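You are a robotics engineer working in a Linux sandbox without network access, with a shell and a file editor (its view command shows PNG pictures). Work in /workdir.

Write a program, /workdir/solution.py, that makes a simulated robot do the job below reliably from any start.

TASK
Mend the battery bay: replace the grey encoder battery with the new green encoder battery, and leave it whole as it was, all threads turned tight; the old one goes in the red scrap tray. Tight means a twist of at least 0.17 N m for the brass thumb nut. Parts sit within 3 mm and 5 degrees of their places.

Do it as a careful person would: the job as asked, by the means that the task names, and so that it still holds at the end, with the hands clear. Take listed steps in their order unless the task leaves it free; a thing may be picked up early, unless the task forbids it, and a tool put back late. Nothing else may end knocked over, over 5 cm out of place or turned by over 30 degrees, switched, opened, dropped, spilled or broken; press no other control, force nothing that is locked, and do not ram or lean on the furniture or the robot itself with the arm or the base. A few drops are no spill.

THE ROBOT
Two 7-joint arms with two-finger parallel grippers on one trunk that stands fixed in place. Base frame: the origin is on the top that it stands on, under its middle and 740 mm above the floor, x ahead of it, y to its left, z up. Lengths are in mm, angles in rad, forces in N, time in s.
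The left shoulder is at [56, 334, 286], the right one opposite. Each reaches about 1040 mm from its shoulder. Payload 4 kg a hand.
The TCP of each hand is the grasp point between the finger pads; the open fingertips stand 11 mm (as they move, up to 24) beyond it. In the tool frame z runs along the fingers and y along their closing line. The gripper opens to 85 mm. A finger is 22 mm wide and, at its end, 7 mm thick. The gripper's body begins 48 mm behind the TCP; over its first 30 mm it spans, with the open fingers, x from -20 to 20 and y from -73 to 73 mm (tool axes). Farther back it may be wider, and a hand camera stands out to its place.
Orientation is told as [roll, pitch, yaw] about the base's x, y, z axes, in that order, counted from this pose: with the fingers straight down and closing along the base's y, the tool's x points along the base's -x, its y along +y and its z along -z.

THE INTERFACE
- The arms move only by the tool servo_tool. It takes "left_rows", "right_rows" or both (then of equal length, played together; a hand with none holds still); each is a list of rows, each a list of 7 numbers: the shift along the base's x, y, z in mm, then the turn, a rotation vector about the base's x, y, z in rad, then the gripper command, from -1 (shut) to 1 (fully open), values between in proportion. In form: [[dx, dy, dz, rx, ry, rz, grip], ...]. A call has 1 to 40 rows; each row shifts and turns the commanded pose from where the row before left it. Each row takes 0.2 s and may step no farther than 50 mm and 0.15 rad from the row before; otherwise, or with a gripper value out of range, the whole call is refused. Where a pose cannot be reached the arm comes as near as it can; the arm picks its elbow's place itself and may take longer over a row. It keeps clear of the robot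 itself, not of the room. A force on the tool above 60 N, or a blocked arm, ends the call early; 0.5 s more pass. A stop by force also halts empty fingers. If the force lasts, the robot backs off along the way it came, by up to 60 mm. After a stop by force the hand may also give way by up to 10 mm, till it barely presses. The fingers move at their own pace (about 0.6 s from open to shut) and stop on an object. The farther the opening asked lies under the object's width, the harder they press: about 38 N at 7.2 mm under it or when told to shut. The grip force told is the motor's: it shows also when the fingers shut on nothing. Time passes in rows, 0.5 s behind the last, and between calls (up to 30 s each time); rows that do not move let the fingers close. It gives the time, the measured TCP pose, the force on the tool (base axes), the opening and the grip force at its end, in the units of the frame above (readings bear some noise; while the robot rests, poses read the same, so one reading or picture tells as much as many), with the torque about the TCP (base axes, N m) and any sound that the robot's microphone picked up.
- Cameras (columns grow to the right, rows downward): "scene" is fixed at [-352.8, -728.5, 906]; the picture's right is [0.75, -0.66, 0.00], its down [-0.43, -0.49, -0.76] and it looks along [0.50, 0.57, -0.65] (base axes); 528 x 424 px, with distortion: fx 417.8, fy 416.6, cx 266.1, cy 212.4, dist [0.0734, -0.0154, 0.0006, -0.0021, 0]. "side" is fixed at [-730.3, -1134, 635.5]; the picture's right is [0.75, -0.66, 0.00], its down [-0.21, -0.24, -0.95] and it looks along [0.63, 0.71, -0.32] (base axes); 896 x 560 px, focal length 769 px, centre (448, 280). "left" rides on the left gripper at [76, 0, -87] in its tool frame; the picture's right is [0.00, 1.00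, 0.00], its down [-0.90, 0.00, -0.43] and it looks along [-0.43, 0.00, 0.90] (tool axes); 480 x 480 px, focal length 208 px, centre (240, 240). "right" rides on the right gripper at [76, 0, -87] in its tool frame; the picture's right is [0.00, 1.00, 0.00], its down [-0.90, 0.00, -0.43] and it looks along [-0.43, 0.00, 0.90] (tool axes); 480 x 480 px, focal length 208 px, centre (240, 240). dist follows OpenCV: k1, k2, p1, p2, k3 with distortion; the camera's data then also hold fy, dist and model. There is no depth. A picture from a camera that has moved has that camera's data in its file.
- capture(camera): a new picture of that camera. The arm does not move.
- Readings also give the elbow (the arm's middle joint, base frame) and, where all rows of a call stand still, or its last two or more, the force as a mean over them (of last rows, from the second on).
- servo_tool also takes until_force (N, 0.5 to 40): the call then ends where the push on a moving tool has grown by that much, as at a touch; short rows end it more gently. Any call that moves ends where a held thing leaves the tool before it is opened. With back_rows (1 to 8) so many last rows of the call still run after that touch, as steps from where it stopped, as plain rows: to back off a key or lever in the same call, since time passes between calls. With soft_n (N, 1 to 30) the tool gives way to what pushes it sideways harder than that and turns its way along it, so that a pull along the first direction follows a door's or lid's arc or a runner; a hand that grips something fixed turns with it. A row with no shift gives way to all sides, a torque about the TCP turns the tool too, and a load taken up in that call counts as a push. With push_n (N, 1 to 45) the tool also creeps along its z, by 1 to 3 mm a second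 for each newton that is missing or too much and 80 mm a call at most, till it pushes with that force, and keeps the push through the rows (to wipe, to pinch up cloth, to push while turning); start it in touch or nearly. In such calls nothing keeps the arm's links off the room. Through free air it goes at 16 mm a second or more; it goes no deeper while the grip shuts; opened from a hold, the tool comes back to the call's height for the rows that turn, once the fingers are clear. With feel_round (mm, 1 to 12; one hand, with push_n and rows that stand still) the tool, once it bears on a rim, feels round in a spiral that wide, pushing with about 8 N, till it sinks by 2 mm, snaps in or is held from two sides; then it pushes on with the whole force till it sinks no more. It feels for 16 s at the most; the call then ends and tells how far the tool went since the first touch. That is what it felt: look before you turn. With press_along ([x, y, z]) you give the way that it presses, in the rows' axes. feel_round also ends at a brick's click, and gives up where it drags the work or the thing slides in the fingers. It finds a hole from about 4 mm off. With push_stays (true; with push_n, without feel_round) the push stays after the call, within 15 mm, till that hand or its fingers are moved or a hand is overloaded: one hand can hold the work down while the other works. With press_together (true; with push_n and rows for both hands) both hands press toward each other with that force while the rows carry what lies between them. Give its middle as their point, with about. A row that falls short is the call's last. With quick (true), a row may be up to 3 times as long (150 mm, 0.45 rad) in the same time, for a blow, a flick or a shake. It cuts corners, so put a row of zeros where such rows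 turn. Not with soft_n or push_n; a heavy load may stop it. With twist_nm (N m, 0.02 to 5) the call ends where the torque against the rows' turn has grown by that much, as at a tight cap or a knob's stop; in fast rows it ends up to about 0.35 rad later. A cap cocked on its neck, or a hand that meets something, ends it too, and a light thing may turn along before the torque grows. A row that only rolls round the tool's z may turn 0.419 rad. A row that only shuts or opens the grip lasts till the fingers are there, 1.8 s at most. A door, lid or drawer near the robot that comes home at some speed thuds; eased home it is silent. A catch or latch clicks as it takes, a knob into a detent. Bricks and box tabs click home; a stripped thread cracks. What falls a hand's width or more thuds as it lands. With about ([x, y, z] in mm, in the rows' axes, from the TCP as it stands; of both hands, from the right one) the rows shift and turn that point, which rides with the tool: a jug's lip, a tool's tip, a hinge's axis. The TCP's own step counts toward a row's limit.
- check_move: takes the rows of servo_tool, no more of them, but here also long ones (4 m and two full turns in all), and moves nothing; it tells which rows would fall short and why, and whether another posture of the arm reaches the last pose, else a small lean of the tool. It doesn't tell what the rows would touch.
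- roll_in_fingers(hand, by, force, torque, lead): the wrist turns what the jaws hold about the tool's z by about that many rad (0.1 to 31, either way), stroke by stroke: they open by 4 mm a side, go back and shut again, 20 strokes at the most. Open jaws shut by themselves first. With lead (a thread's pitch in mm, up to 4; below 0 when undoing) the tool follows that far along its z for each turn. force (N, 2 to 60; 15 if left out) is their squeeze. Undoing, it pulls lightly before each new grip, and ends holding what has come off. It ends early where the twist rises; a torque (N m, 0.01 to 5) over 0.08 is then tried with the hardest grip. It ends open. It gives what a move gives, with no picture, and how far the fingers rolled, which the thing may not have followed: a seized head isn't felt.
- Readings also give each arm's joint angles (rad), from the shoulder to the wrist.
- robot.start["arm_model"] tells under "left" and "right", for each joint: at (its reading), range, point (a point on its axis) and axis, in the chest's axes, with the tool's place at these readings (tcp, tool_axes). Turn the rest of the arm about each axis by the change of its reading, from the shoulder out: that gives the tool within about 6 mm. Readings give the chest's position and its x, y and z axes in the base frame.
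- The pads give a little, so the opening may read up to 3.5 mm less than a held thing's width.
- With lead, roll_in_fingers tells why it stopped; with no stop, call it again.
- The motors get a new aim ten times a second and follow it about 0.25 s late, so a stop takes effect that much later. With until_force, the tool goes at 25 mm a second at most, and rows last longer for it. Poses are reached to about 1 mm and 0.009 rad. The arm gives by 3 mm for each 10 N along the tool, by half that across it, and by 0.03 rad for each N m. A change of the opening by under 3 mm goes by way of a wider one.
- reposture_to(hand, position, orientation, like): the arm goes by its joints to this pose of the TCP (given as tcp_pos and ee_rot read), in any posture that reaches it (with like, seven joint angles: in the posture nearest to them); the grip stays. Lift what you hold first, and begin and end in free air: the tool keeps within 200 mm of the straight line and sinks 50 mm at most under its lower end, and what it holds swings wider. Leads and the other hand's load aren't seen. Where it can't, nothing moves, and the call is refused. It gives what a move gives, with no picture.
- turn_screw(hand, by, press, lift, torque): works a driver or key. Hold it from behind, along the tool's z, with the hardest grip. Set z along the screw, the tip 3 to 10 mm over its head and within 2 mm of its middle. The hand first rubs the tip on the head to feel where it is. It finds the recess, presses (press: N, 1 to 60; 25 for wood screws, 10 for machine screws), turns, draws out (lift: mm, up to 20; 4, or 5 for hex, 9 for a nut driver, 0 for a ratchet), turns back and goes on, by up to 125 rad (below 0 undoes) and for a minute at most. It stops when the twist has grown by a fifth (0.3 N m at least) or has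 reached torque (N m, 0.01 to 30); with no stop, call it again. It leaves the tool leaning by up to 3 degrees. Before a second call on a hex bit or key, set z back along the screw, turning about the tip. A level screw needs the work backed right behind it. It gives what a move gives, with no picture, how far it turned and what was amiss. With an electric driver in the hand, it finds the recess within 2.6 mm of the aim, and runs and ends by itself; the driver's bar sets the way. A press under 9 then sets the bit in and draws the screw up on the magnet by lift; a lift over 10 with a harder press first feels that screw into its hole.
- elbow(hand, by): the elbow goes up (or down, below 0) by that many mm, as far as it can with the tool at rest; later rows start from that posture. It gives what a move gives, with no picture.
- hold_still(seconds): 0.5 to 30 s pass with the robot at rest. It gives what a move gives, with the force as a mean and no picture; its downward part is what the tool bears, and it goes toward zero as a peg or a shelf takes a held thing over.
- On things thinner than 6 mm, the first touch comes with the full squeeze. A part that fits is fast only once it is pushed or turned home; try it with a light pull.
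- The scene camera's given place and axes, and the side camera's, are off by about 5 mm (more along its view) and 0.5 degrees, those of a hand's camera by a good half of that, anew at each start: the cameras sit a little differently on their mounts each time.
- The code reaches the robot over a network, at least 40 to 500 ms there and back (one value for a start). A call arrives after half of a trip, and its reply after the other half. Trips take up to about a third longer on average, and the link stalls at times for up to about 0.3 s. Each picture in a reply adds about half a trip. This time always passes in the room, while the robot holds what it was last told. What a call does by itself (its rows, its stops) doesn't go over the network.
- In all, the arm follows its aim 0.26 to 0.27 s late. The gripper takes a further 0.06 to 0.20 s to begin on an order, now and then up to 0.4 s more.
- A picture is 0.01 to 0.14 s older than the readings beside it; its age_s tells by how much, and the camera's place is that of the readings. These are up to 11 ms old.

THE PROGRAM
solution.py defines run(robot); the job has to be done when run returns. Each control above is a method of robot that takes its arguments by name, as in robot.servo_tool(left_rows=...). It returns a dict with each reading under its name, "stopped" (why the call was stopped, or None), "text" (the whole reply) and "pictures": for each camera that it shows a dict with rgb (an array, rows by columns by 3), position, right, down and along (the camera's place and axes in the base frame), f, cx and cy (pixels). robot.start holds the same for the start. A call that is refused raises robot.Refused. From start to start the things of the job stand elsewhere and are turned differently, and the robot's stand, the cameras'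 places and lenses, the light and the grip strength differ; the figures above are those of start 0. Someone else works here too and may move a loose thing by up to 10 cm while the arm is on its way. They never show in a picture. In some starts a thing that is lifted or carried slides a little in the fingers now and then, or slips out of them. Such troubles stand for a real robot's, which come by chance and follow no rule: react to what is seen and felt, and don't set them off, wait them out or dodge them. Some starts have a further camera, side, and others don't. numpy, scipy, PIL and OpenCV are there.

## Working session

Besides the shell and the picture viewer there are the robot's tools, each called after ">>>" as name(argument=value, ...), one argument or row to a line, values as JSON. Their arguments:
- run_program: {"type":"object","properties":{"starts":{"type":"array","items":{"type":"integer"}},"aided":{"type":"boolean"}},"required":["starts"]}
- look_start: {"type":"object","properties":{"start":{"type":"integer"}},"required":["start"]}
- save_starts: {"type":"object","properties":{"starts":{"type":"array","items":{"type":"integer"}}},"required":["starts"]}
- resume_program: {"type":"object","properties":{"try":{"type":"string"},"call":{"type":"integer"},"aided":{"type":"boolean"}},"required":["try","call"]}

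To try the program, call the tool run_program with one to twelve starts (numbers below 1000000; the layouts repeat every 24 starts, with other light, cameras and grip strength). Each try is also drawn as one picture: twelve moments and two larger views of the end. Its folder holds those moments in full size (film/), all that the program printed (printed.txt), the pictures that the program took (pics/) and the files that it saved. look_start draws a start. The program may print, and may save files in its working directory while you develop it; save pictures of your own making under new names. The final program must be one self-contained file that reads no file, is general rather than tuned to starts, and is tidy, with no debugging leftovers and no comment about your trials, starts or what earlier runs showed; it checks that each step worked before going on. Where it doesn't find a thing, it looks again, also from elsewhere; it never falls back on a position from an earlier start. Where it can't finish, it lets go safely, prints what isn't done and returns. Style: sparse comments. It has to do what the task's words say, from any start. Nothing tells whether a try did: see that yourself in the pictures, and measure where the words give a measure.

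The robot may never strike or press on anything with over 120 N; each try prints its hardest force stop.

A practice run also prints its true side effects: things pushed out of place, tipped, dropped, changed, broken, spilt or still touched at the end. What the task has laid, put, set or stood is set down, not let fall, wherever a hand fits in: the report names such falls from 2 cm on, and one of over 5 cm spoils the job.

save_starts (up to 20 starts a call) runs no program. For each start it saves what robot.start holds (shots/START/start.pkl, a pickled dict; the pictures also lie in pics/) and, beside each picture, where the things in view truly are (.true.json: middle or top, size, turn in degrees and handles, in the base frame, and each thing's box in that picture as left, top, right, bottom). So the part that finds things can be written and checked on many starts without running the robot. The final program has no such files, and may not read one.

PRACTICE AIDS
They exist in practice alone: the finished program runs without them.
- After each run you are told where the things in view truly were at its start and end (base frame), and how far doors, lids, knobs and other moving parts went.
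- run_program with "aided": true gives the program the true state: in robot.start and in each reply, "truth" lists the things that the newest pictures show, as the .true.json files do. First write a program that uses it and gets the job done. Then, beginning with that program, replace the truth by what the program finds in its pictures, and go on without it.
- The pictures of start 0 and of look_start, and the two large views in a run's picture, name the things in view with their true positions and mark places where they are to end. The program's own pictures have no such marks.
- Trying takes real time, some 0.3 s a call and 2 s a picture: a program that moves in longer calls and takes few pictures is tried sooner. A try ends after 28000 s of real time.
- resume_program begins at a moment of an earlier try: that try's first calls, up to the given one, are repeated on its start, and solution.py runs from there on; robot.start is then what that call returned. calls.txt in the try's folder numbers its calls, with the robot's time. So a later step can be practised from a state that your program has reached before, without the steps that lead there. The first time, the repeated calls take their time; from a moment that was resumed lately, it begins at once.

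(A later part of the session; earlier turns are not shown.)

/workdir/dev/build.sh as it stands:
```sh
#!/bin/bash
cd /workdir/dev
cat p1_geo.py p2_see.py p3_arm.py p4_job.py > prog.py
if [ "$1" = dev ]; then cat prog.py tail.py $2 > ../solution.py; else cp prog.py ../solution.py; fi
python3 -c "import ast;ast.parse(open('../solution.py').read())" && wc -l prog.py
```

```bash
cd /workdir/dev; cat p3_arm.py
```

```text
# ---------------------------------------------------------------- the arms

UPPER_ARM, FOREARM, HAND_LENGTH = 420.8, 314.3, 310.0
ELBOW_LIMIT_X = 205.0
BEHIND_MAST = ((-158, 0, 105), (-295, 0, 720), 142)
STILL = [0.0] * 6


def steps_between(a, b, step):
    count = int(np.ceil(max(distance(a, b) / step, angle(a, b) / 8, 1)))
    return [np.r_[b[:3, 3] - a[:3, 3], turn_between(a, b)] / count] * count


def rolls(by, step=11.3):
    count = int(np.ceil(max(abs(by) / step, 1)))
    return [[0, 0, 0, 0, 0, np.radians(by) / count]] * count


class Arm:
    def __init__(self, robot, name):
        self.robot, self.name = robot, name
        self.side = 1 if name == "left" else -1
        foot = robot.start["arm_model"][name]["point"][0]
        self.shoulder = np.add(robot.start["chest position"], [foot[0], foot[1], 0])
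        self.mount = np.zeros(6)
        self.bay = None
        self.opening = 85.0
        self.load = None
        self.grasp = None
        self.read(robot.start)
        self.haven = self.pose

    def read(self, reply):
        self.pose = frame(reply[self.name + "_tcp_pos"], *np.degrees(reply[self.name + "_ee_rot"])[::-1]) @ DOWN
        self.elbow, self.torque, self.width, self.joints = (
            np.array(reply[f"{self.name}_{key}"]) for key in ("elbow", "torque", "grip_width", "joint angles"))
        self.stopped, self.text = reply["stopped"], reply["text"]
        if self.load and self.slack():
            self.check_load()

    def slack(self):
        return self.width < max(self.opening, 0) + 1.2

    def check_load(self):
        """Squeeze a little further; if the fingers follow, the load is gone."""
        before = self.load, self.stopped, self.text
        load, self.load = self.load, None
        self.grip(self.opening - 4)
        if self.slack():
            load.pose = self.pose @ inv(self.grasp.hand)
            load.lose()
            raise Setback(f"the {load.name} slipped out of the fingers")
        self.load, self.stopped, self.text = before

    def mirrored(self, x, y, z, yaw):
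        """An upright pose, given for the left arm, as this arm takes it."""
        return upright((x, self.side * y, z), self.side * yaw)

    def posture(self, hands):
        """Joint angles for a stack of poses with the elbow right above the arm's line, and the arm's leeway there."""
        wrist = hands[:, :3, 3] - HAND_LENGTH * hands[:, :3, 2] - self.shoulder
        bearing = np.arctan2(wrist[:, 1], wrist[:, 0])
        cosine = ((wrist ** 2).sum(1) - UPPER_ARM ** 2 - FOREARM ** 2) / (2 * UPPER_ARM * FOREARM)
        bend = np.arccos(np.clip(cosine, -1, 1))
        stoop = (np.arctan2(norm(wrist[:, :2], axis=1), wrist[:, 2])
                 - np.arctan2(FOREARM * np.sin(bend), UPPER_ARM + FOREARM * np.cos(bend)))
        rest = Rotation.from_euler("ZY", np.c_[bearing, stoop + bend]).inv().as_matrix() @ hands[:, :3, :3]
        forward, sideways = rest[:, 0, 2], rest[:, 1, 2]
        swivel = np.arctan2(sideways, forward) * (forward > 0.2)
        rest = Rotation.from_euler("Z", -swivel[:, None]).as_matrix() @ rest
        flex, roll = np.arctan2(rest[:, 0, 2], rest[:, 2, 2]), np.arctan2(-rest[:, 1, 0], -rest[:, 1, 1])
        joints = np.c_[-self.side * bearing, stoop, 0 * bend, bend, self.side * swivel, flex, self.side * roll]
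        # A hand that leans sideways on a straight wrist throws the elbow out.
        steady = (forward > 0.2) | (abs(sideways) < 0.15)
        elbow = UPPER_ARM * np.c_[np.sin(stoop) * np.cos(bearing), np.sin(stoop) * np.sin(bearing), np.cos(stoop)]
        forearm = self.shoulder + np.linspace(elbow, wrist, 12)
        leeway = np.minimum(ELBOW_LIMIT_X - forearm[0, :, 0], rod_gap(forearm, *BEHIND_MAST).min(0))
        in_reach = (abs(bend - 1.4) < 1.05) & (abs(flex) < 1.95) & (abs(roll) < 2.92) & steady & (leeway > 0)
        return joints, np.where(in_reach, leeway, -np.inf)

    def strain(self, hand):
        """A cost for postures near a joint's limit or with the wrist straight."""
        bend, _, flex, roll = self.posture(hand[None])[0][0, 3:]
        return 30 * max(bend - 2.2, 0) + 2 * max(abs(roll) - 1.8, 0) + 12 * max(0.35 - flex, 0)

    def neutral(self, place):
        """The heading at which the last joint is in the middle of its range."""
        return np.degrees(np.arctan2(self.shoulder[1] - place[1], self.shoulder[0] - place[0]))

    def turning(self, place, start, end):
        """Upright poses at a place that lead from one pose's heading to another's, the way that the wrist allows."""
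        offsets = []
        for hand in (start, end):
            neutral = self.neutral(backed(hand, HAND_LENGTH)[:3, 3])
            offsets.append(np.clip(wrap(heading(hand) - neutral) + wrap(neutral - self.neutral(place)), -145, 145))
        return np.array([upright(place, self.neutral(place) + offset)
                         for offset in np.linspace(*offsets, 2 + int(np.ptp(offsets) / 15))])

    def servo(self, rows, **options):
        grip = float(np.clip(self.opening / 42.5 - 1, -1, 1))
        for first in range(0, len(rows), 40):
            batch = [[*map(float, row), grip] for row in rows[first:first + 40]]
            self.read(self.robot.servo_tool(**{self.name + "_rows": batch}, **options))
            if self.stopped:
                return

    def grip(self, opening):
        if opening != self.opening:
            self.opening = opening
            self.servo([STILL])

    def move(self, goal, tolerance=3.0, step=30.0, **options):
        """Go straight to a pose through free air."""
        for _ in range(3):
            if distance(self.pose, goal) < tolerance and angle(self.pose, goal) < 0.6 * tolerance:
                return
            self.servo(steps_between(self.pose, goal, step), **options)
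            if self.stopped and "left the tool" not in self.stopped:
                raise Setback(f"the {self.name} hand met something")
            if not self.stopped and distance(self.pose, goal) > 15:
                break
        if distance(self.pose, goal) > tolerance + 3 or angle(self.pose, goal) > 4:
            raise OutOfReach(f"the {self.name} hand fell short of its goal")

    def rise(self, step=20.0):
        """Draw back to the travelling height, or go straight up where the arm cannot draw back."""
        for goal in (hovering(self.pose), at_height(self.pose, TRAVEL_Z)):
            with suppress(OutOfReach):
                return self.move(goal, step=step)

    def touch(self, goal, force=3.5, step=1.5):
        """Go slowly toward a pose; tells whether something was met."""
        self.servo(steps_between(self.pose, goal, step), until_force=force)
        return bool(self.stopped)

    def swing(self, goal, share=1.0):
        """Go to a pose by the joints, bringing the elbow that share of the way back above the arm's line."""
        orientation = Rotation.from_matrix((goal @ DOWN)[:3, :3]).as_euler("xyz")
        like = self.joints + share * (self.posture(goal[None])[0][0] - self.joints)
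        self.read(self.robot.reposture_to(hand=self.name, position=goal[:3, 3].tolist(),
                                          orientation=orientation.tolist(), like=like.tolist()))
        if self.stopped or distance(self.pose, goal) > 10:
            raise Setback(f"the {self.name} arm was held up")

    def tuck(self):
        """Bring a strayed elbow back as far as there is a way for it, else edge toward where there last was one."""
        for share in (1.0, 0.5, 0.25):
            with suppress(self.robot.Refused):
                if abs(self.joints[2]) > 0.25:
                    self.swing(self.pose, share)
        if abs(self.joints[2]) < 0.5:
            self.haven = self.pose
        elif self.elbow[0] > ELBOW_LIMIT_X:
            if self.elbow[0] < ELBOW_LIMIT_X + 40:
                self.servo(steps_between(self.pose, self.haven, 5)[:5])
            raise Setback(f"the {self.name} elbow is too near the wall")

    def glide(self, goal, tolerance=3.0):
        """Go straight to a pose, leaning in stages so that the elbow cannot stray far."""
        for stage in np.array_split(between(self.pose, goal)[1:], 1 + int(abs(lean(goal) - lean(self.pose)) / 10)):
            self.tuck()
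            self.move(stage[-1], tolerance)
        self.tuck()

    def look(self):
        return View(self.robot.capture(camera=self.name)["pictures"][self.name], self.mount)


# ---------------------------------------------------------------- planning

CHANGE_OF_ARM = 10
CAMERA_POST = [((0, 0, 0), (0, 0, 48), 50), ((0, 0, 0), (0, 0, 90), 42), ((-8, 0, 105), (-145, 0, 720), 22)]
CAMERA_BRACKET = (frame((-13, 0, 96.5)), np.array([90.0, 29.0, 11.5]))
BAY_PLATE, BAY_HOUSING = (88.0, 58.0, 5.0), (73.0, 42.0, 50.0)
BAY_PARTS = [((0, 0, 0), BAY_HOUSING)] + [((s * STUD_SPACING / 2, 0, z), half) for s in (-1, 1)
                                          for z, half in ((63.5, (7, 7, 13.5)), (86, (3, 3, 8.5)))]


def alike(hand, other):
    return distance(hand, other) < 20 and angle(hand, other) < 25 and norm(hand[:3, 2] - other[:3, 2]) < 0.17


def crowding(gap, wanted):
    return 12 * np.maximum(0, 1 - gap / wanted) ** 2


class Cell:
    """What is known of the surroundings, and where a hand fits among them."""

    def __init__(self, arms, things):
        self.arms, self.things = arms, things
        self.bay = None
        self.leaflet = None
        self.tried = []
        self.claims = {}
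        self.rods = list(CAMERA_POST)
        for arm in arms:
            foot = arm.shoulder * [1, 1, 0]
            self.rods += [(foot, arm.shoulder + [0, 0, 150], 55), (foot - [45, 0, 0], foot + [-45, 0, 85], 38),
                          (arm.shoulder - [0, 0, 50], arm.shoulder + [0, 0, 50], 62)]

    def hubs(self):
        """Places above the bench with room for the hand to turn."""
        return [np.array([x, y, TRAVEL_Z]) for x, y in (self.bay[:2, 3], (BENCH_MIDDLE, -140), (BENCH_MIDDLE, 140))]

    def gap(self, points, ignored):
        """How far points are from everything but the bench top and one thing."""
        boxes = [CAMERA_BRACKET] + [(self.bay @ frame(place), half) for place, half in BAY_PARTS]
        boxes += [(thing.pose @ pose, half) for thing in self.things if thing is not ignored and thing.pose is not None
                  for pose, half in thing.boxes()]
        gaps = [box_gap(points, *box) for box in boxes] + [rod_gap(points, *rod) for rod in self.rods]
        gaps += [BENCH_DEPTH - points[..., 0], box_gap(points, self.leaflet.pose, self.leaflet.half) - 6]
        return np.min(gaps, 0)

    def floor(self, place, ignored):
        """What a thing at that place would lie on."""
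        tops = [(self.bay, BAY_PLATE, BLUE), (self.bay, BAY_HOUSING, BLUE)]
        for thing in self.things:
            if thing is not ignored and thing.pose is not None and thing.deck:
                tops.append((raised(thing.pose, thing.deck[0]), *thing.deck[1:]))
        z, colour = max([(0.0, BENCH)] + [(pose[2, 3] + half[2], colour) for pose, half, colour in tops
                                          if box_gap(np.r_[place[:2], pose[2, 3]], pose, half) <= 0])
        return Floor(np.r_[place[:2], z], colour)

    def in_sight(self, view, places, thing):
        """Which of the places could hold the thing and are open to a view."""
        pixels = view.project(places) - view.centre
        past_fingers = pixels[:, 1] < 12 + np.maximum(abs(pixels[:, 0]) - 130, 0) / 2
        seen = past_fingers & (abs(pixels) < view.centre - 12).all(1)
        seen &= on_bench(places) & (norm(places - view.eye, axis=1) < 420)
        rays = places[seen] + np.linspace(0, 0.9, 10)[:, None, None] ** 2 * (view.eye - places[seen])
        seen[seen] = self.gap(rays, thing).min(0) > 2
        return seen

    def scan(self, view, thing, floors, span, cell):
        """Likely poses of a thing within a span of one of the floors' places."""
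        rough, attitudes = [], thing.attitudes if thing.fallen else thing.attitudes[:1]
        tinted = thing.hue and cv2.dilate(view.mask(thing.hue), np.ones((61, 61), np.uint8))
        for floor in floors:
            patch = Patch(view, thing, floor, span, cell)
            allowed = self.in_sight(view, patch.places, thing)
            if thing.hue:
                allowed &= sample(tinted, 2 * view.project(patch.places)) > 0
            if allowed.any():
                rough += [patch.rough_match(*attitude, allowed) for attitude in attitudes]
        return [match.pose for match in sorted(rough, key=lambda match: -match.score) if match.agreement > FAIR][:8]

    def weigh(self, views, thing, poses):
        """The best match near one of the poses that shows in the first view; the others have their say too."""
        best = NO_MATCH, [], None
        for pose in poses:
            floor = self.floor(pose[:3, 3], thing)
            earlier = [view for view in views[1:] if self.in_sight(view, pose[None, :3, 3], thing)[0]]
            chosen = views[:1] + sorted(earlier, key=lambda view: -norm(view.eye - views[0].eye))[:2]
            match = refined(chosen, thing, thing.resting(pose, floor.place[2]), floor)
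            if match.agreement > FAIR and self.in_sight(views[0], match.pose[None, :3, 3], thing)[0]:
                best = max(best, (match, chosen, floor), key=lambda found: found[0].score)
        match, chosen, floor = best
        may_tilt = thing.fallen and isinstance(thing, Battery) and len(chosen) > 1
        return propped(chosen, thing, match, floor) if may_tilt else match

    def search(self, view, thing):
        """Scan a view for a thing closely about its place, and first all over if that is not known."""
        near = thing.pose
        if near is None:
            floors = [Floor(np.array([x, y, 0.0]), BENCH) for x in range(-10, 360, 120) for y in range(-360, 361, 120)]
            decks = [other.pose for other in self.things if other.deck and other.pose is not None]
            floors += [self.floor(pose[:3, 3], thing) for pose in (self.bay, *decks)]
            near = self.weigh([view], thing, self.scan(view, thing, floors, 64, 2.0)).pose
        if near is None:
            return NO_MATCH
        thing.views.insert(0, view)
        poses = self.scan(view, thing, [self.floor(near[:3, 3], thing)], 24, thing.grain)
        return self.weigh(thing.views, thing, poses + [near] * bool(abs(near[2, :3]).max() > 0.999))

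    def rooms(self, arm, hands, opening, thing=None, grasp=None):
        """The room about the arm, the hand and what it holds, at each of a stack of poses."""
        balls = hand_balls(opening)
        if grasp:
            balls = np.vstack([balls, np.insert(apply(inv(grasp.hand), thing.corners()), 3, 0, axis=1)])
        gaps = self.gap(apply(hands, balls[:, :3]), thing) - balls[:, 3]
        return np.minimum(gaps.min(1), arm.posture(hands)[1] / 3)

    def route(self, arm, start, goal):
        """A way between two hovering poses: a turn on the spot and the stops that follow it."""
        hubs, routes = self.hubs(), []
        for first, *others in [*zip([start[:3, 3], goal[:3, 3], *hubs]), *itertools.permutations(hubs, 2)]:
            turn = arm.turning(first, start, goal)
            stops = [arm.turning(place, goal, goal)[0] for place in others] + [goal]
            way = np.vstack([between(start, turn[0]), turn, *map(between, [turn[-1], *stops], stops)])
            room = self.rooms(arm, way, arm.width, arm.load, arm.load and arm.grasp).min()
            if room > 6:
                return turn, stops
            routes.append((room, turn, stops))
        return max(routes[2:], key=lambda route: route[0])[1:]

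    def penalty(self, hand):
        return sum(cost for other, cost in self.tried if alike(hand, other))

    def access_cost(self, arm, hand, thing, grasp, needed=1.0):
        """The cost of opening the fingers at a pose and carrying the thing between there and a hub."""
        hover, least, needed = hovering(hand), np.inf, needed + 4 * abs(grasp.press)
        for way, opening, held in ((between(hand, hover), grasp.opening, None),
                                   (between(backed(hand, 35), hover), grasp.width, grasp)):
            least = min(least, self.rooms(arm, way, opening, thing, held).min())
            if least < needed:
                return np.inf
        room = -np.inf
        for hub in sorted(self.hubs(), key=lambda hub: norm(hub - hover[:3, 3])):
            if room < min(least, 7) - 1:
                way = between(hover, arm.turning(hub, hover, hover)[0])
                room = max(room, self.rooms(arm, way, grasp.width, thing, grasp).min())
        if room < needed or self.penalty(hand) >= 2 * OutOfReach.penalty:
            return np.inf
        return crowding(min(least, room), 18) + arm.strain(hand) + self.penalty(hand)

    def retake_cost(self, arm, thing, pose):
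        """The cost of taking a thing up again where it was laid; the more the grasp helps to right it, the less."""
        if lean(pose @ DOWN) < 60:
            grasp = thing.plain_grasp(arm.side)
            return self.access_cost(arm, frame(pose[:3, 3], heading(pose)) @ grasp.hand, thing, grasp)
        grasps = sorted(thing.grasps(pose), key=lambda grasp: lean(grasp.hand))
        hands = np.array([grasp.at(pose) for grasp in grasps])
        for i in np.flatnonzero(self.rooms(arm, hands, 0, thing) > 1):
            cost = self.access_cost(arm, hands[i], thing, grasps[i])
            if cost < np.inf:
                return cost + (lean(grasps[i].hand) - lean(grasps[0].hand)) / 1.5
        return np.inf

    def choose_target(self, arm, thing, grasp, hand, targets):
        """The cheapest of the targets for a thing so held, as (cost, pose)."""
        poses = targets.poses @ thing.spin(grasp)
        hands = poses @ grasp.hand
        costs = targets.costs + lean(hands) / 6 + abs(wrap(heading(hands) - heading(hand))) / 60
        usable = (lean(hands) < targets.lean + 5) & (arm.posture(hands)[1] > 0)
        usable &= (abs(hands[:, 2, 1]) < 0.2) | grasp.edgewise
        order = np.flatnonzero(usable)[np.argsort(costs[usable])]
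        batches = (order[first:first + 100] for first in range(0, len(order), 100))
        roomy = (i for batch in batches for i in batch[self.rooms(arm, hands[batch], grasp.opening, thing) > 1])
        best = np.inf, None
        for i in itertools.islice(roomy, 600):
            if costs[i] > best[0] - 0.5:
                break
            cost = costs[i] + self.access_cost(arm, hands[i], thing, grasp)
            if cost < best[0] and targets.taken_again:
                cost += self.retake_cost(arm, thing, poses[i])
            if cost < best[0]:
                best = cost, poses[i]
        return best

    def choose_press(self, arm, cover, side):
        """The pose from which the shut fingers can rock the overturned cover toward a side, or None."""
        hands = np.array([upright(apply(cover.pose, (x, 23 * side, -12)) + [0, 0, fingertip(0) + 2],
                                  heading(cover.pose) + yaw) for x in (0, 12, -12) for yaw in range(0, 360, 90)])
        rooms = [min(self.rooms(arm, between(hand, hovering(hand)), 0, cover).min(), 12) - self.penalty(hand) / 4
                 for hand in hands]
        landing = apply(cover.pose, [(x, 26 * side, 0) for x in range(-65, 66, 10)])
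        return hands[np.argmax(rooms)] if min(max(rooms), self.gap(landing, cover).min()) > 0 else None

    def choose_grasp(self, thing, targets, active):
        """The arm and grasp that take the thing to one of the targets most easily, or None."""
        picks, plans = [], []
        for arm, grasp in itertools.product(self.arms, thing.grasps(thing.pose, cramped=targets.cramped)):
            access = self.access_cost(arm, grasp.at(thing.pose), thing, grasp, -3.0 if targets.cramped else 1.0)
            picks.append((grasp.cost + access + CHANGE_OF_ARM * (arm is not active), arm, grasp))
        for cost, arm, grasp in sorted(picks, key=lambda pick: pick[0]):
            if cost == np.inf or len(plans) == 4:
                break
            if grasp.press and self.choose_press(arm, thing, grasp.press) is None:
                continue
            onward = self.choose_target(arm, thing, grasp, grasp.at(thing.pose), targets)[0]
            if onward < np.inf:
                plans.append((cost + onward, arm, grasp))
        return min(plans, key=lambda plan: plan[0])[1:] if plans else None

    def spots(self, thing, attitudes, cramped=False):
        """Free places on the bench for a thing, near the bay and well apart from the rest."""
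        yaws = heading(self.bay) + np.arange(0, 180, 10 if cramped and isinstance(thing, Cover) else 30)
        poses = level_poses(thing.resting(self.bay)[:3, 3], 320, 16, yaws)
        poses = poses[abs(poses[:, 0, 3] - BENCH_DEPTH / 2) < BENCH_DEPTH / 2 - (0 if cramped else 20)]
        points = apply(poses, thing.corners())
        gaps = np.minimum(self.gap(points, thing), box_gap(points, self.bay, BAY_PLATE) + 4).min(1)
        costs = crowding(gaps, 40) + norm(poses[:, :3, 3] - self.bay[:3, 3], axis=1) / 40
        costs += ((poses[:, 0, 3] - BENCH_MIDDLE) / 50) ** 2 + 40 * self.in_the_way(thing, poses)
        free = (gaps > (5 if cramped else 12)) & on_bench(points).all(1)
        poses, costs = poses[free] @ inv(thing.resting(UPRIGHT)), costs[free]
        ways = [(frame(yaw=yaw) @ thing.resting(attitude), cost) for attitude, cost in attitudes for yaw in (0, 180)]
        return Targets(np.vstack([poses @ way for way, _ in ways]), np.hstack([costs + cost for _, cost in ways]), 45,
                       taken_again=True, cramped=cramped)

    def in_the_way(self, thing, poses):
        """At which of the poses a thing would lie in room that is kept free for another."""
        boxes = [box for other, box in self.claims.items() if other is not thing]
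        return np.any([box_gap(apply(poses, thing.corners()), *box).min(-1) < 14 for box in boxes], 0)

    def claim_spot(self, thing, movable, active):
        """Keep free the spot where a thing would best be laid if the movable ones were gone."""
        cleared = copy(self)
        cleared.things = [other for other in self.things if other not in movable]
        spots, best = cleared.spots(thing, [(UPRIGHT, 0)]), np.inf
        for arm in self.arms:
            cost, spot = cleared.choose_target(arm, thing, thing.plain_grasp(arm.side), arm.pose, spots)
            cost += CHANGE_OF_ARM * (arm is not active)
            if cost < best:
                best, self.claims[thing] = cost, (spot, abs(thing.corners()).max(0))
```

```bash
cd /workdir/dev; sed -n 1,260p p4_job.py
```

```text
# ---------------------------------------------------------------- the job

STATIONS = [(150, 740, 400, 0), (180, 520, 410, -45), (215, 330, 420, -90), (165, 120, 340, 180)]
OVERVIEWS = [(150, -90, 280, 180), (110, 0, 280, 150), (120, -150, 300, 130)]
THREAD_TURNS = 6.0
GENTLE_SQUEEZE = 2.4
NUT_OPEN, NUT_LIGHT, NUT_HARD, NUT_RIM = 34.0, 18.5, 13.0, 17.0


class Job:
    def __init__(self, robot):
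        self.troubles = (Setback, robot.Refused)
        self.arms = [Arm(robot, "right"), Arm(robot, "left")]
        self.arm = None
        self.aim = None
        self.stations = {}
        self.nuts = [Nut("right thumb nut", 1), Nut("left thumb nut", -1)]
        self.cover, self.tray = Cover("cover"), Tray("scrap tray")
        self.old, self.new = Battery("grey battery", GREY), Battery("green battery", GREEN, "green")
        self.cell = Cell(self.arms, [*self.nuts, self.cover, self.old, self.new, self.tray])
        for thing in (*self.nuts, self.cover, self.old):
            thing.seated = True

    def steps(self):
        return ([(f"find the bay with the {arm.name} hand", self.survey, arm) for arm in self.arms]
                + [(f"find the {thing.name}", self.locate, thing) for thing in (self.new, self.tray)]
                + [(f"take off the {nut.name}", self.remove_nut, nut) for nut in self.nuts]
                + [("take off the cover", self.take_off, self.cover),
                   ("put the grey battery in the scrap tray", self.scrap, self.old),
                   ("fit the green battery", self.fit_battery, self.new),
                   ("refit the cover", self.fit_cover, self.cover)]
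                + [(f"refit and tighten the {nut.name}", self.fit_nut, nut) for nut in self.nuts]
                + [("check the scrap tray", self.check_scrap, self.old)])

    def persist(self, step, subject):
        self.cell.tried.clear()
        for _ in range(16):
            self.aim = None
            try:
                return step(subject)
            except self.troubles as trouble:
                print(f"Setback: {trouble}")
                if self.aim is not None:
                    self.cell.tried.append((self.aim, getattr(trouble, "penalty", Setback.penalty)))
                self.draw_back()
        raise Failure("too many setbacks")

    def draw_back(self):
        with suppress(*self.troubles):
            self.arm.rise(step=10)

    # ------------------------------------------------------------ getting about

    def walk(self, arm, last):
        """Swing an arm from station to station between its resting place and the bench."""
        stations = [arm.mirrored(*station) for station in STATIONS]
        if arm not in self.stations:
            x, y = arm.pose[:2, 3]
            arm.move(upright((min(x - 30, 260), y, 400), heading(arm.pose)), tolerance=8)
            self.stations[arm] = int(np.argmin([distance(arm.pose, station) for station in stations]))
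            arm.swing(stations[self.stations[arm]])
        while self.stations[arm] != last:
            self.stations[arm] += 1 if last > self.stations[arm] else -1
            arm.swing(stations[self.stations[arm]])

    def rest(self, arm):
        if arm is self.arm and self.cell.leaflet:
            self.travel(arm.mirrored(*STATIONS[-1]))
        self.walk(arm, 0)

    def use(self, arm):
        if arm is not self.arm:
            self.rest(self.arms[arm is self.arms[0]])
            self.arm = arm
        self.walk(arm, len(STATIONS) - 1)
        if arm.bay is not None:
            self.cell.bay = arm.bay
            for thing in self.cell.things:
                if thing.seated:
                    thing.pose = arm.bay @ thing.seat

    def travel(self, goal):
        """Go to a hovering pose, making the turn on the spot wherever there is room for it."""
        arm = self.arm
        arm.rise()
        if distance(arm.pose, goal) < 12 and angle(arm.pose, goal) < 12 and abs(arm.joints[2]) < 0.25:
            return arm.move(goal)
        turn, stops = self.cell.route(arm, arm.pose, goal)
        arm.glide(turn[0], tolerance=5)
        if len(turn) > 2:
            arm.swing(turn[-1])
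        for stop in stops:
            arm.glide(stop)

    # ------------------------------------------------------------ looking

    def survey(self, arm):
        self.use(arm)
        views = [arm.look()]
        for overview in OVERVIEWS:
            arm.move(arm.mirrored(*overview))
            views.append(arm.look())
            bay = sight_bay(views[::-1])
            if bay is not None:
                break
        else:
            raise Setback("the battery bay was not seen")
        x, y = bay[0, 3], bay[1, 3] * arm.side
        for go, *where in ((arm.move, x, y, 160, 180), (arm.swing, x, y - 30, 150, 90), (arm.move, x + 10, y, 150, 0)):
            go(arm.mirrored(*where))
            views.append(arm.look())
        arm.mount, arm.bay = calibrate(views[1:], bay, self.nuts)
        views[0].remount(arm.mount)
        self.cell.leaflet = sight_leaflet(views[:-2])
        self.use(arm)
        for view in views:
            self.notice(view)

    def sight(self, thing, view):
        """The best match of a thing in a view; one that has fallen may lie any way up, and on top of others."""
        twins = [other.pose for other in self.cell.things
                 if other is not thing and type(other) is type(thing) and other.pose is not None]

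        def allowed(place):
            return (on_bench(place) and not self.cell.leaflet.hides(view.eye, place)
                    and all(rod_gap(twin[:3, 3], place, view.eye, 0) > 18 for twin in twins))

        floor = thing.seat[2, 3] - thing.resting(UPRIGHT)[2, 3] if thing.seated else 0.0
        match = best_match((sight_cover if thing is self.cover else sight_coloured)(view, thing, allowed, floor))
        missed = match.pose is None and (thing.located or not thing.hue)
        if thing.parts and not thing.seated and (thing.fallen or missed):
            drawn = self.cell.search(view, thing)
            if drawn.agreement > FAIR and (match.pose is None or drawn.pose[2, 2] < 0.9
                                           or distance(drawn.pose, match.pose) > 3.5):
                match = drawn
        pose = match.pose
        if pose is not None:
            pose = thing.like(pose, thing.last_pose)
        if thing is self.new and match.agreement > GOOD and pose[2, 2] > 0.9 and label_sense(view, pose) < -0.06:
            pose = slid(pose, 0, 0, 180)
        return match._replace(pose=pose)

    def notice(self, view):
        """Keep track of the things that lie about; tells whether one of them has been moved."""
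        moved = False
        for thing in (self.new, self.tray):
            if not thing.seated and not thing.fallen and thing is not self.arm.load:
                match = self.sight(thing, view)
                if match.agreement > GOOD:
                    moved |= thing.pose is None or distance(match.pose, thing.pose) > 10
                    thing.pose = match.pose
        return moved

    def confirm(self, thing):
        """Look again at a loose thing that the hand is above."""
        before = thing.pose
        thing.pose = self.sight(thing, self.arm.look()).pose
        if thing.pose is None or distance(before, thing.pose) > 7 or angle(before, thing.pose) > 12:
            raise Setback(f"the {thing.name} is not where it was")

    def look_round(self):
        """Views of the bench, first from where the hand is."""
        x = self.cell.bay[0, 3]
        for arm in sorted(self.arms, key=lambda arm: arm is not self.arm):
            self.use(arm)
            yield arm.look()
            lookouts = [arm.mirrored(*lookout) for lookout in (
                (x, -120, 170, 90), (x, 0, 170, 90), (x, 0, 200, 180), (x, -150, 200, 180), (x, -150, 200, 0),
                (x, 0, 200, 0), (30, -160, 170, 90), (x + 60, -250, 200, 90))]
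            while lookouts:
                lookouts.sort(key=lambda lookout: distance(arm.pose, lookout) + angle(arm.pose, lookout))
                lookout = lookouts.pop(0)
                if self.cell.rooms(arm, lookout[None], 85)[0] > 10:
                    self.travel(lookout)
                    yield arm.look()

    def locate(self, thing):
        """Look round for a thing whose place is not known."""
        if thing.pose is not None:
            return
        best = NO_MATCH
        for view in self.look_round():
            best = max(best, self.sight(thing, view), key=lambda match: match.agreement)
            if best.agreement > GOOD:
                break
        if best.agreement < GOOD and thing.parts and not thing.fallen:
            thing.lose()
            raise Setback(f"the {thing.name} was not seen standing on the bench")
        if best.pose is None:
            raise Failure(f"the {thing.name} is nowhere to be seen")
        thing.pose = best.pose

    # ------------------------------------------------------------ handling

    def descend(self, hand):
        """Bring the open fingers down round a thing."""
        self.arm.move(backed(hand, 24), tolerance=2.0, step=5, until_force=10)
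        if not self.arm.touch(hand, force=6, step=3):
            self.arm.move(hand, tolerance=0.9)
        elif distance(self.arm.pose, hand) > 6:
            raise Setback("the fingers met something on their way down")

    def rock(self, cover, arm, side):
        """Stroke one long edge of the overturned cover outward and down with the shut fingers."""
        self.aim = hand = self.cell.choose_press(arm, cover, side)
        self.use(arm)
        arm.grip(0)
        self.travel(hovering(hand))
        self.descend(hand)
        stroke, cover.pose = apply(frame(yaw=heading(cover.pose)), (0, 14 * side, -14)), None
        arm.touch(shifted(hand, stroke), force=20)
        arm.rise()

    def take(self, thing, arm, grasp):
        if grasp.press:
            self.rock(thing, arm, grasp.press)
            raise Setback(f"the {thing.name} had to be rocked before it can be taken")
        self.use(arm)
        self.aim = grasp.at(thing.pose)
        arm.grip(grasp.opening)
        self.travel(hovering(self.aim))
        if not thing.seated and not grasp.edgewise:
            self.confirm(thing)
            arm.move(backed(grasp.at(thing.pose), 40), step=5, until_force=10)
            self.confirm(thing)
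        thing.views.clear()
        # The camera cannot check an edgewise grasp, so the thing is sought anew if that one fails.
        hand, thing.located = grasp.at(thing.pose), not grasp.edgewise
        self.descend(hand)
        miss = (inv(hand) @ arm.pose)[:3, 3] * [1, 0, 1]
        arm.grip(grasp.width - 10)
        if abs(arm.width - grasp.width) > 4 or arm.slack():
            arm.grip(grasp.opening)
            raise Setback(f"the fingers did not get the {thing.name}")
        self.lift(thing, grasp._replace(hand=grasp.hand @ frame(miss)))

    def lift(self, thing, grasp):
        arm, seated = self.arm, thing.seated
        arm.load, arm.grasp, thing.seated, thing.located = thing, grasp, False, True
        if seated and arm.touch(raised(arm.pose, thing.entry), force=25, step=3):
            raise Setback(f"the {thing.name} did not come free")
        arm.grip(arm.width - GENTLE_SQUEEZE)
        arm.rise()

    def pick(self, thing, targets):
        """Get hold of the thing in a way that suits one of the targets; tells whether there is such a way."""
        arm = self.arm
        if arm.load is thing:
            return self.cell.choose_target(arm, thing, arm.grasp, arm.pose, targets)[1] is not None
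        self.locate(thing)
        plan = self.cell.choose_grasp(thing, targets, arm)
        if plan:
            self.take(thing, *plan)
        return plan is not None

    def release(self):
        arm = self.arm
        self.cell.claims.pop(arm.load, None)
```

```bash
cd /workdir/dev; sed -n 261,500p p4_job.py; cat tail.py; ./build.sh dev
```

```text
        arm.load.pose, arm.load = arm.pose @ inv(arm.grasp.hand), None
        arm.grip(arm.grasp.opening)

    def carry(self, targets):
        """Carry the load to above one of the targets, and give that one."""
        arm = self.arm
        target = self.cell.choose_target(arm, arm.load, arm.grasp, arm.pose, targets)[1]
        if target is None:
            raise Setback(f"there is no room to put the {arm.load.name} down")
        self.aim = target @ arm.grasp.hand
        self.travel(hovering(self.aim))
        return target

    def set_down(self, targets):
        arm, thing = self.arm, self.arm.load
        target = self.carry(targets)
        hand = target @ arm.grasp.hand
        if self.notice(arm.look()):
            raise Setback("something on the bench has been moved")
        arm.move(backed(hand, 36), step=20)
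        if not arm.touch(backed(hand, -8), step=2) or distance(arm.pose, hand) > 14:
            raise Setback(f"the {thing.name} did not come down where it should")
        self.release()
        thing.pose = target
        arm.rise()
        thing.pose = self.sight(thing, arm.look()).pose

    def relay(self, thing):
        """Put a thing on a free spot, as nearly upright as a grasp allows; tells whether one does."""
        self.locate(thing)
        layings = thing.layings if thing.fallen else thing.layings[:1]
        bulky = thing is self.cover and thing.pose[2, 2] < 0
        for cramped, attitudes in itertools.product((True,) if bulky else (False, True), layings):
            spots = self.cell.spots(thing, attitudes, cramped)
            if self.pick(thing, spots):
                self.set_down(spots)
                return True
        return False

    def lay_aside(self, thing):
        if self.relay(thing):
            return
        if self.arm.load or not self.make_room(thing):
            raise Failure(f"there is no room to handle the {thing.name}")
        raise Setback(f"something was in the way of the {thing.name}")

    def make_room(self, thing):
        """Move a neighbour away from a thing, or from the spot where it could be laid."""
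        loose = [other for other in (*self.nuts, self.cover, self.new)
                 if other is not thing and not other.seated and other.pose is not None]
        if thing.seated:
            self.cell.claim_spot(thing, loose, self.arm)
        else:
            self.cell.claims[thing] = thing.pose, thing.half + 60
        return any(self.cell.in_the_way(other, other.pose) and self.relay(other) for other in loose)

    def take_off(self, thing):
        self.lay_aside(thing)
        self.locate(thing)

    def fetch(self, thing, targets):
        """Pick a thing up for the targets, first laying it down in a better way if need be."""
        for _ in range(4):
            if self.pick(thing, targets):
                return
            self.lay_aside(thing)
            self.cell.tried.append((self.aim, Setback.penalty))
        raise Setback(f"the {thing.name} still lies awkwardly")

    def seats(self, thing, yaws=(0,)):
        return Targets(np.array([self.cell.bay @ thing.seat @ frame(yaw=yaw) for yaw in yaws]), np.zeros(len(yaws)), 0)

    def insert(self, targets, short=0.0):
        """Lower the load into its seat, feeling for it where it catches, until it is that short of home."""
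        arm, thing = self.arm, self.arm.load
        hand = self.carry(targets) @ arm.grasp.hand
        arm.move(raised(hand, thing.entry), tolerance=0.8, step=10)
        arm.grip(arm.width - 6.5)
        arm.touch(raised(hand, short - 4), force=4)
        for attempt in range(5):
            if attempt:
                arm.servo([STILL] * 3, push_n=8, feel_round=4)
            if arm.pose[2, 3] < hand[2, 3] + short + 2 or (thing is self.new and "heard: snap" in arm.text):
                return
        self.lay_aside(thing)
        raise Setback(f"the {thing.name} did not go in and needs a new grip")

    # ------------------------------------------------------------ the thumb nuts

    def stroke(self, nut, sense, squeeze, step=11.3, **options):
        """Take a new grip on a nut on its stud and give it half a turn; sense 1 undoes it."""
        arm = self.arm
        middle = upright(nut.pose[:3, 3] + [0, 0, nut.grip_depth + nut.rise], 90 * arm.side)
        arm.grip(NUT_OPEN)
        if distance(arm.pose, middle) > 12 or abs(arm.joints[2]) > 0.9:
            self.travel(hovering(middle))
            self.descend(middle)
        arm.servo(rolls(-90 * sense - wrap(heading(arm.pose) - heading(middle))))
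        arm.move(slid(middle, 0, 0, -90 * sense), tolerance=1.2)
        arm.grip(squeeze)
        if abs(arm.width - 2 * nut.half[0]) > 3.5:
            if arm.width < squeeze + 1:
                nut.lose()
            arm.grip(NUT_OPEN)
            raise Setback(f"the fingers did not get the {nut.name}")
        arm.servo(rolls(180 * sense, step), **options)
        nut.rise = np.clip(nut.rise + sense * PITCH / 2, 0, THREAD_TURNS * PITCH)

    def remove_nut(self, nut):
        arm = self.arm
        if self.old.seated:
            self.cell.claim_spot(self.cover, self.nuts, arm)
        for count in range(24 if nut.seated else 0):
            self.stroke(nut, 1, NUT_LIGHT if count else NUT_HARD, twist_nm=0.8)
            if count >= 2 * THREAD_TURNS and not arm.touch(raised(arm.pose, 5), force=6, step=1):
                self.lift(nut, nut.plain_grasp(arm.side))
                break
        if nut.seated:
            raise Failure(f"the {nut.name} does not come off")
        self.take_off(nut)

    def start_nut(self, nut):
        self.fetch(nut, self.seats(nut, range(0, 360, 30)))
        arm = self.arm
        self.insert(self.seats(nut, [90 * arm.side - 90 - heading(self.cell.bay)]), short=THREAD_TURNS * PITCH)
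        arm.servo(rolls(90) + rolls(-180), push_n=4)
        arm.load, nut.seated, nut.pose, nut.rise = None, True, self.cell.bay @ nut.seat, THREAD_TURNS * PITCH

    def fit_nut(self, nut):
        if not nut.seated:
            self.start_nut(nut)
        arm = self.arm
        for count in range(20):
            self.stroke(nut, -1, NUT_LIGHT, 11.3 if nut.rise > PITCH else 7, twist_nm=0.12,
                        **({"push_n": 4} if count < 2 else {}))
            if arm.stopped and nut.rise < 2 * PITCH and self.tighten():
                if abs(self.standing_proud(nut)) < 2.5:
                    return self.draw_back()
                break
        nut.fallen = True
        self.remove_nut(nut)
        raise Setback(f"the {nut.name} did not run down as it should")

    def standing_proud(self, nut):
        """Feel how far the rim of a nut is above where it belongs."""
        arm = self.arm
        top = upright(nut.pose[:3, 3] + [0, 0, nut.half[2] + fingertip(NUT_RIM)], heading(arm.pose))
        arm.move(raised(top, 10), tolerance=1, step=10)
        arm.grip(NUT_RIM)
        arm.touch(raised(top, -4), force=3, step=1)
        proud = arm.pose[2, 3] - top[2, 3]
        arm.move(raised(top, 10), step=10)
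        return proud

    def tighten(self):
        """Turn the gripped nut on in small steps until it takes the twist asked for."""
        arm, twists = self.arm, [0.0] * 3
        arm.grip(NUT_HARD)
        while np.mean(twists[-3:]) < TIGHT_NM and wrap(heading(arm.pose) - 90 * arm.side) > -110:
            arm.servo(rolls(-2.0))
            twists.append(arm.torque[2])
        arm.grip(NUT_OPEN)
        return np.mean(twists[-3:]) >= TIGHT_NM

    # ------------------------------------------------------------ the batteries and the cover

    def in_tray(self, battery):
        self.locate(self.tray)
        middle = self.cell.floor(self.tray.pose[:3, 3], battery).place
        poses = frame(middle, heading(self.tray.pose)) @ level_poses((0, 0, 0), 12, 12, range(0, 360, 30))
        poses = np.vstack([poses @ battery.resting(attitude)
                           for attitude in (UPRIGHT, ON_SIDE, inv(ON_SIDE), ON_END, inv(ON_END), UPSIDE_DOWN)])
        return Targets(poses, norm(poses[:, :3, 3] - middle, axis=1) / 2 - 5 * (poses[:, 2, 2] - 1), 45)

    def scrapped(self, battery):
        return battery.pose is not None and (abs(inv(self.tray.pose) @ battery.pose)[:3, 3] < [42, 37, 22]).all()

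    def scrap(self, battery):
        self.fetch(battery, self.in_tray(battery))
        self.set_down(self.in_tray(battery))
        self.locate(battery)
        if not self.scrapped(battery):
            raise Setback(f"the {battery.name} is not in the scrap tray")

    def check_scrap(self, battery):
        for view in self.look_round() if self.scrapped(battery) else []:
            if self.cell.in_sight(view, battery.pose[None, :3, 3] + [0, 0, 12], battery)[0]:
                self.notice(view)
                battery.pose = self.sight(battery, view).pose
                self.locate(battery)
                break
        if not self.scrapped(battery):
            self.scrap(battery)

    def leave_seated(self, thing):
        self.release()
        seat = self.cell.bay @ thing.seat
        thing.seated, thing.pose = True, seat
        self.arm.move(raised(hovering(self.arm.pose), 15), step=10)
        seen = self.sight(thing, self.arm.look()).pose
        if seen is None or distance(seen, seat) > 4 or angle(thing.like(seen, seat), seat) > 5:
            thing.lose()
            raise Setback(f"the {thing.name} is not in its place")

    def fit_battery(self, battery):
        self.fetch(battery, self.seats(battery))
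        self.insert(self.seats(battery))
        self.arm.servo([STILL] * 6, push_n=18)
        self.leave_seated(battery)

    def fit_cover(self, cover):
        self.fetch(cover, self.seats(cover))
        self.insert(self.seats(cover))
        self.leave_seated(cover)

    def finish(self):
        """Put down whatever is still held and take the hands away."""
        arm = self.arm
        with suppress(Failure, *self.troubles):
            if arm.load:
                self.lay_aside(arm.load)
        with suppress(*self.troubles):
            if arm.load:
                arm.touch(at_height(arm.pose, 20), step=4)
                self.release()
            self.rest(arm)


def run(robot):
    job = Job(robot)
    steps = job.steps()
    try:
        while steps:
            job.persist(*steps[0][1:])
            steps.pop(0)
        print("The battery bay is mended.")
    except Failure as failure:
        print(f"Stopped: {failure}. Not done: {'; '.join(step[0] for step in steps)}.")
    finally:
        job.finish()


# ==== DEV ====
import pickle as _pk, traceback as _tb, sys as _sys, time as _time
_run, _print = run, print
_LOG = []; _PICS = []; _J = []
def _log(*a): _LOG.append(' '.join(str(x) for x in a))
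def print(*a): _log('##', *a); _print(*[str(x)[:150] for x in a])
def _where():
    f, n = _sys._getframe(2), []
    while f and f.f_code.co_name not in ('persist', 'run'):
        if f.f_code.co_name not in ('servo',): n.append(f.f_code.co_name)
        f = f.f_back
    return '/'.join(n[::-1])
class _Proxy:
    def __init__(s, r): s.r, s.start, s.Refused, s.n = r, r.start, r.Refused, 0
    def __getattr__(s, name):
        def call(**k):
            s.n += 1
            try: t = getattr(s.r, name)(**k)
            except s.r.Refused as e:
                _log(s.n, _where(), 'REFUSED', e, k if name != 'servo_tool' else ''); raise
            if name == 'capture':
                tr = [x for x in t.get('truth', []) if any(w in x['name'] for w in ('thumb', 'battery cover', 'encoder b', 'scrap'))]
                _log(s.n, _where(), 'PIC', *[f"{x['name'].split()[0][:3] if 'cover' not in x['name'] else 'cov'}{[round(v) for v in x.get('centre', x.get('top'))]}y{x.get('yaw')}t{x.get('tilt')}".replace(' ', '') for x in tr])
                a = [a for a in _J[0].arms if a.name == k['camera']]
                if a:
                    a = a[0]
                    _PICS.append(dict(n=s.n, where=_where(), hand=a.name, cam={q: v for q, v in t['pictures'][k['camera']].items() if q != 'rgb'}, pose=a.pose, w=a.width, mount=a.mount, bay=a.bay, load=a.load and a.load.name, grasp=a.grasp and a.grasp.hand, truth=t.get('truth'), leaflet=_J[0].cell.leaflet and _J[0].cell.leaflet.foot, known={x.name: x.pose for x in _J[0].cell.things}))
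                return t
            h = k.get('hand') or ('left' if 'left_rows' in k else 'right' if 'right_rows' in k else _J[0].arm.name)
            extra = [l for l in t['text'].split('\n') if not l.startswith(('left_', 'right_', 'chest', 'time', 'truth', 'left joints', 'right joints', 'stopped'))]
            f = lambda v, d=1: ','.join(f'{x:.{d}f}' for x in v)
            _log(s.n, f"t{t['time']:.0f}", h[0].upper(), _where(), 'p', f(t[h + '_tcp_pos']), 'r', f(np.degrees(t[h + '_ee_rot'])), 'q', f(np.array(t[h + '_joint angles'])[[2, 4, 5, 6]]), 'e%.0f' % t[h + '_elbow'][0], 'F', f(t[h + '_ft_force']), 'T', f(t[h + '_torque'], 2), 'w', t[h + '_grip_width'], (t['stopped'] or '')[:90].replace('stopped in ', 'STOP '), *[e[:140] for e in extra])
            return t
        return call
_init, _sight = Job.__init__, Job.sight
def _i(s, r): _J.append(s); _init(s, r)
def _s(s, thing, view, *a, **k):
    t0 = _time.process_time(); r = _sight(s, thing, view, *a, **k)
    _log('     sight', thing.name, round(float(r[1]), 2), *(() if r[2] is None else (r[2][:3, 3].round(1), round(heading(r[2]), 1), 'up', r[2][2, :3].round(1) + 0)), f'{_time.process_time() - t0:.1f}s'); return r
Job.__init__, Job.sight = _i, _s
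_sp = Job.standing_proud
def _p2(s, n):
    r = _sp(s, n); _log('     proud', round(r, 2)); return r
Job.standing_proud = _p2
_cal = calibrate
def calibrate(*a):
    r = _cal(*a); _log('     calibrate', r[0].round(2), r[1][:3, 3].round(2), round(heading(r[1]), 2)); return r
def run(robot):
    try: _run(_Proxy(robot))
    except Exception:
        _log(_tb.format_exc()); _print(_tb.format_exc()[-600:])
    open('log.txt', 'w').write('\n'.join(_LOG) + '\n'); _pk.dump(_PICS, open('pics.pkl', 'wb'))
1714 prog.py
```

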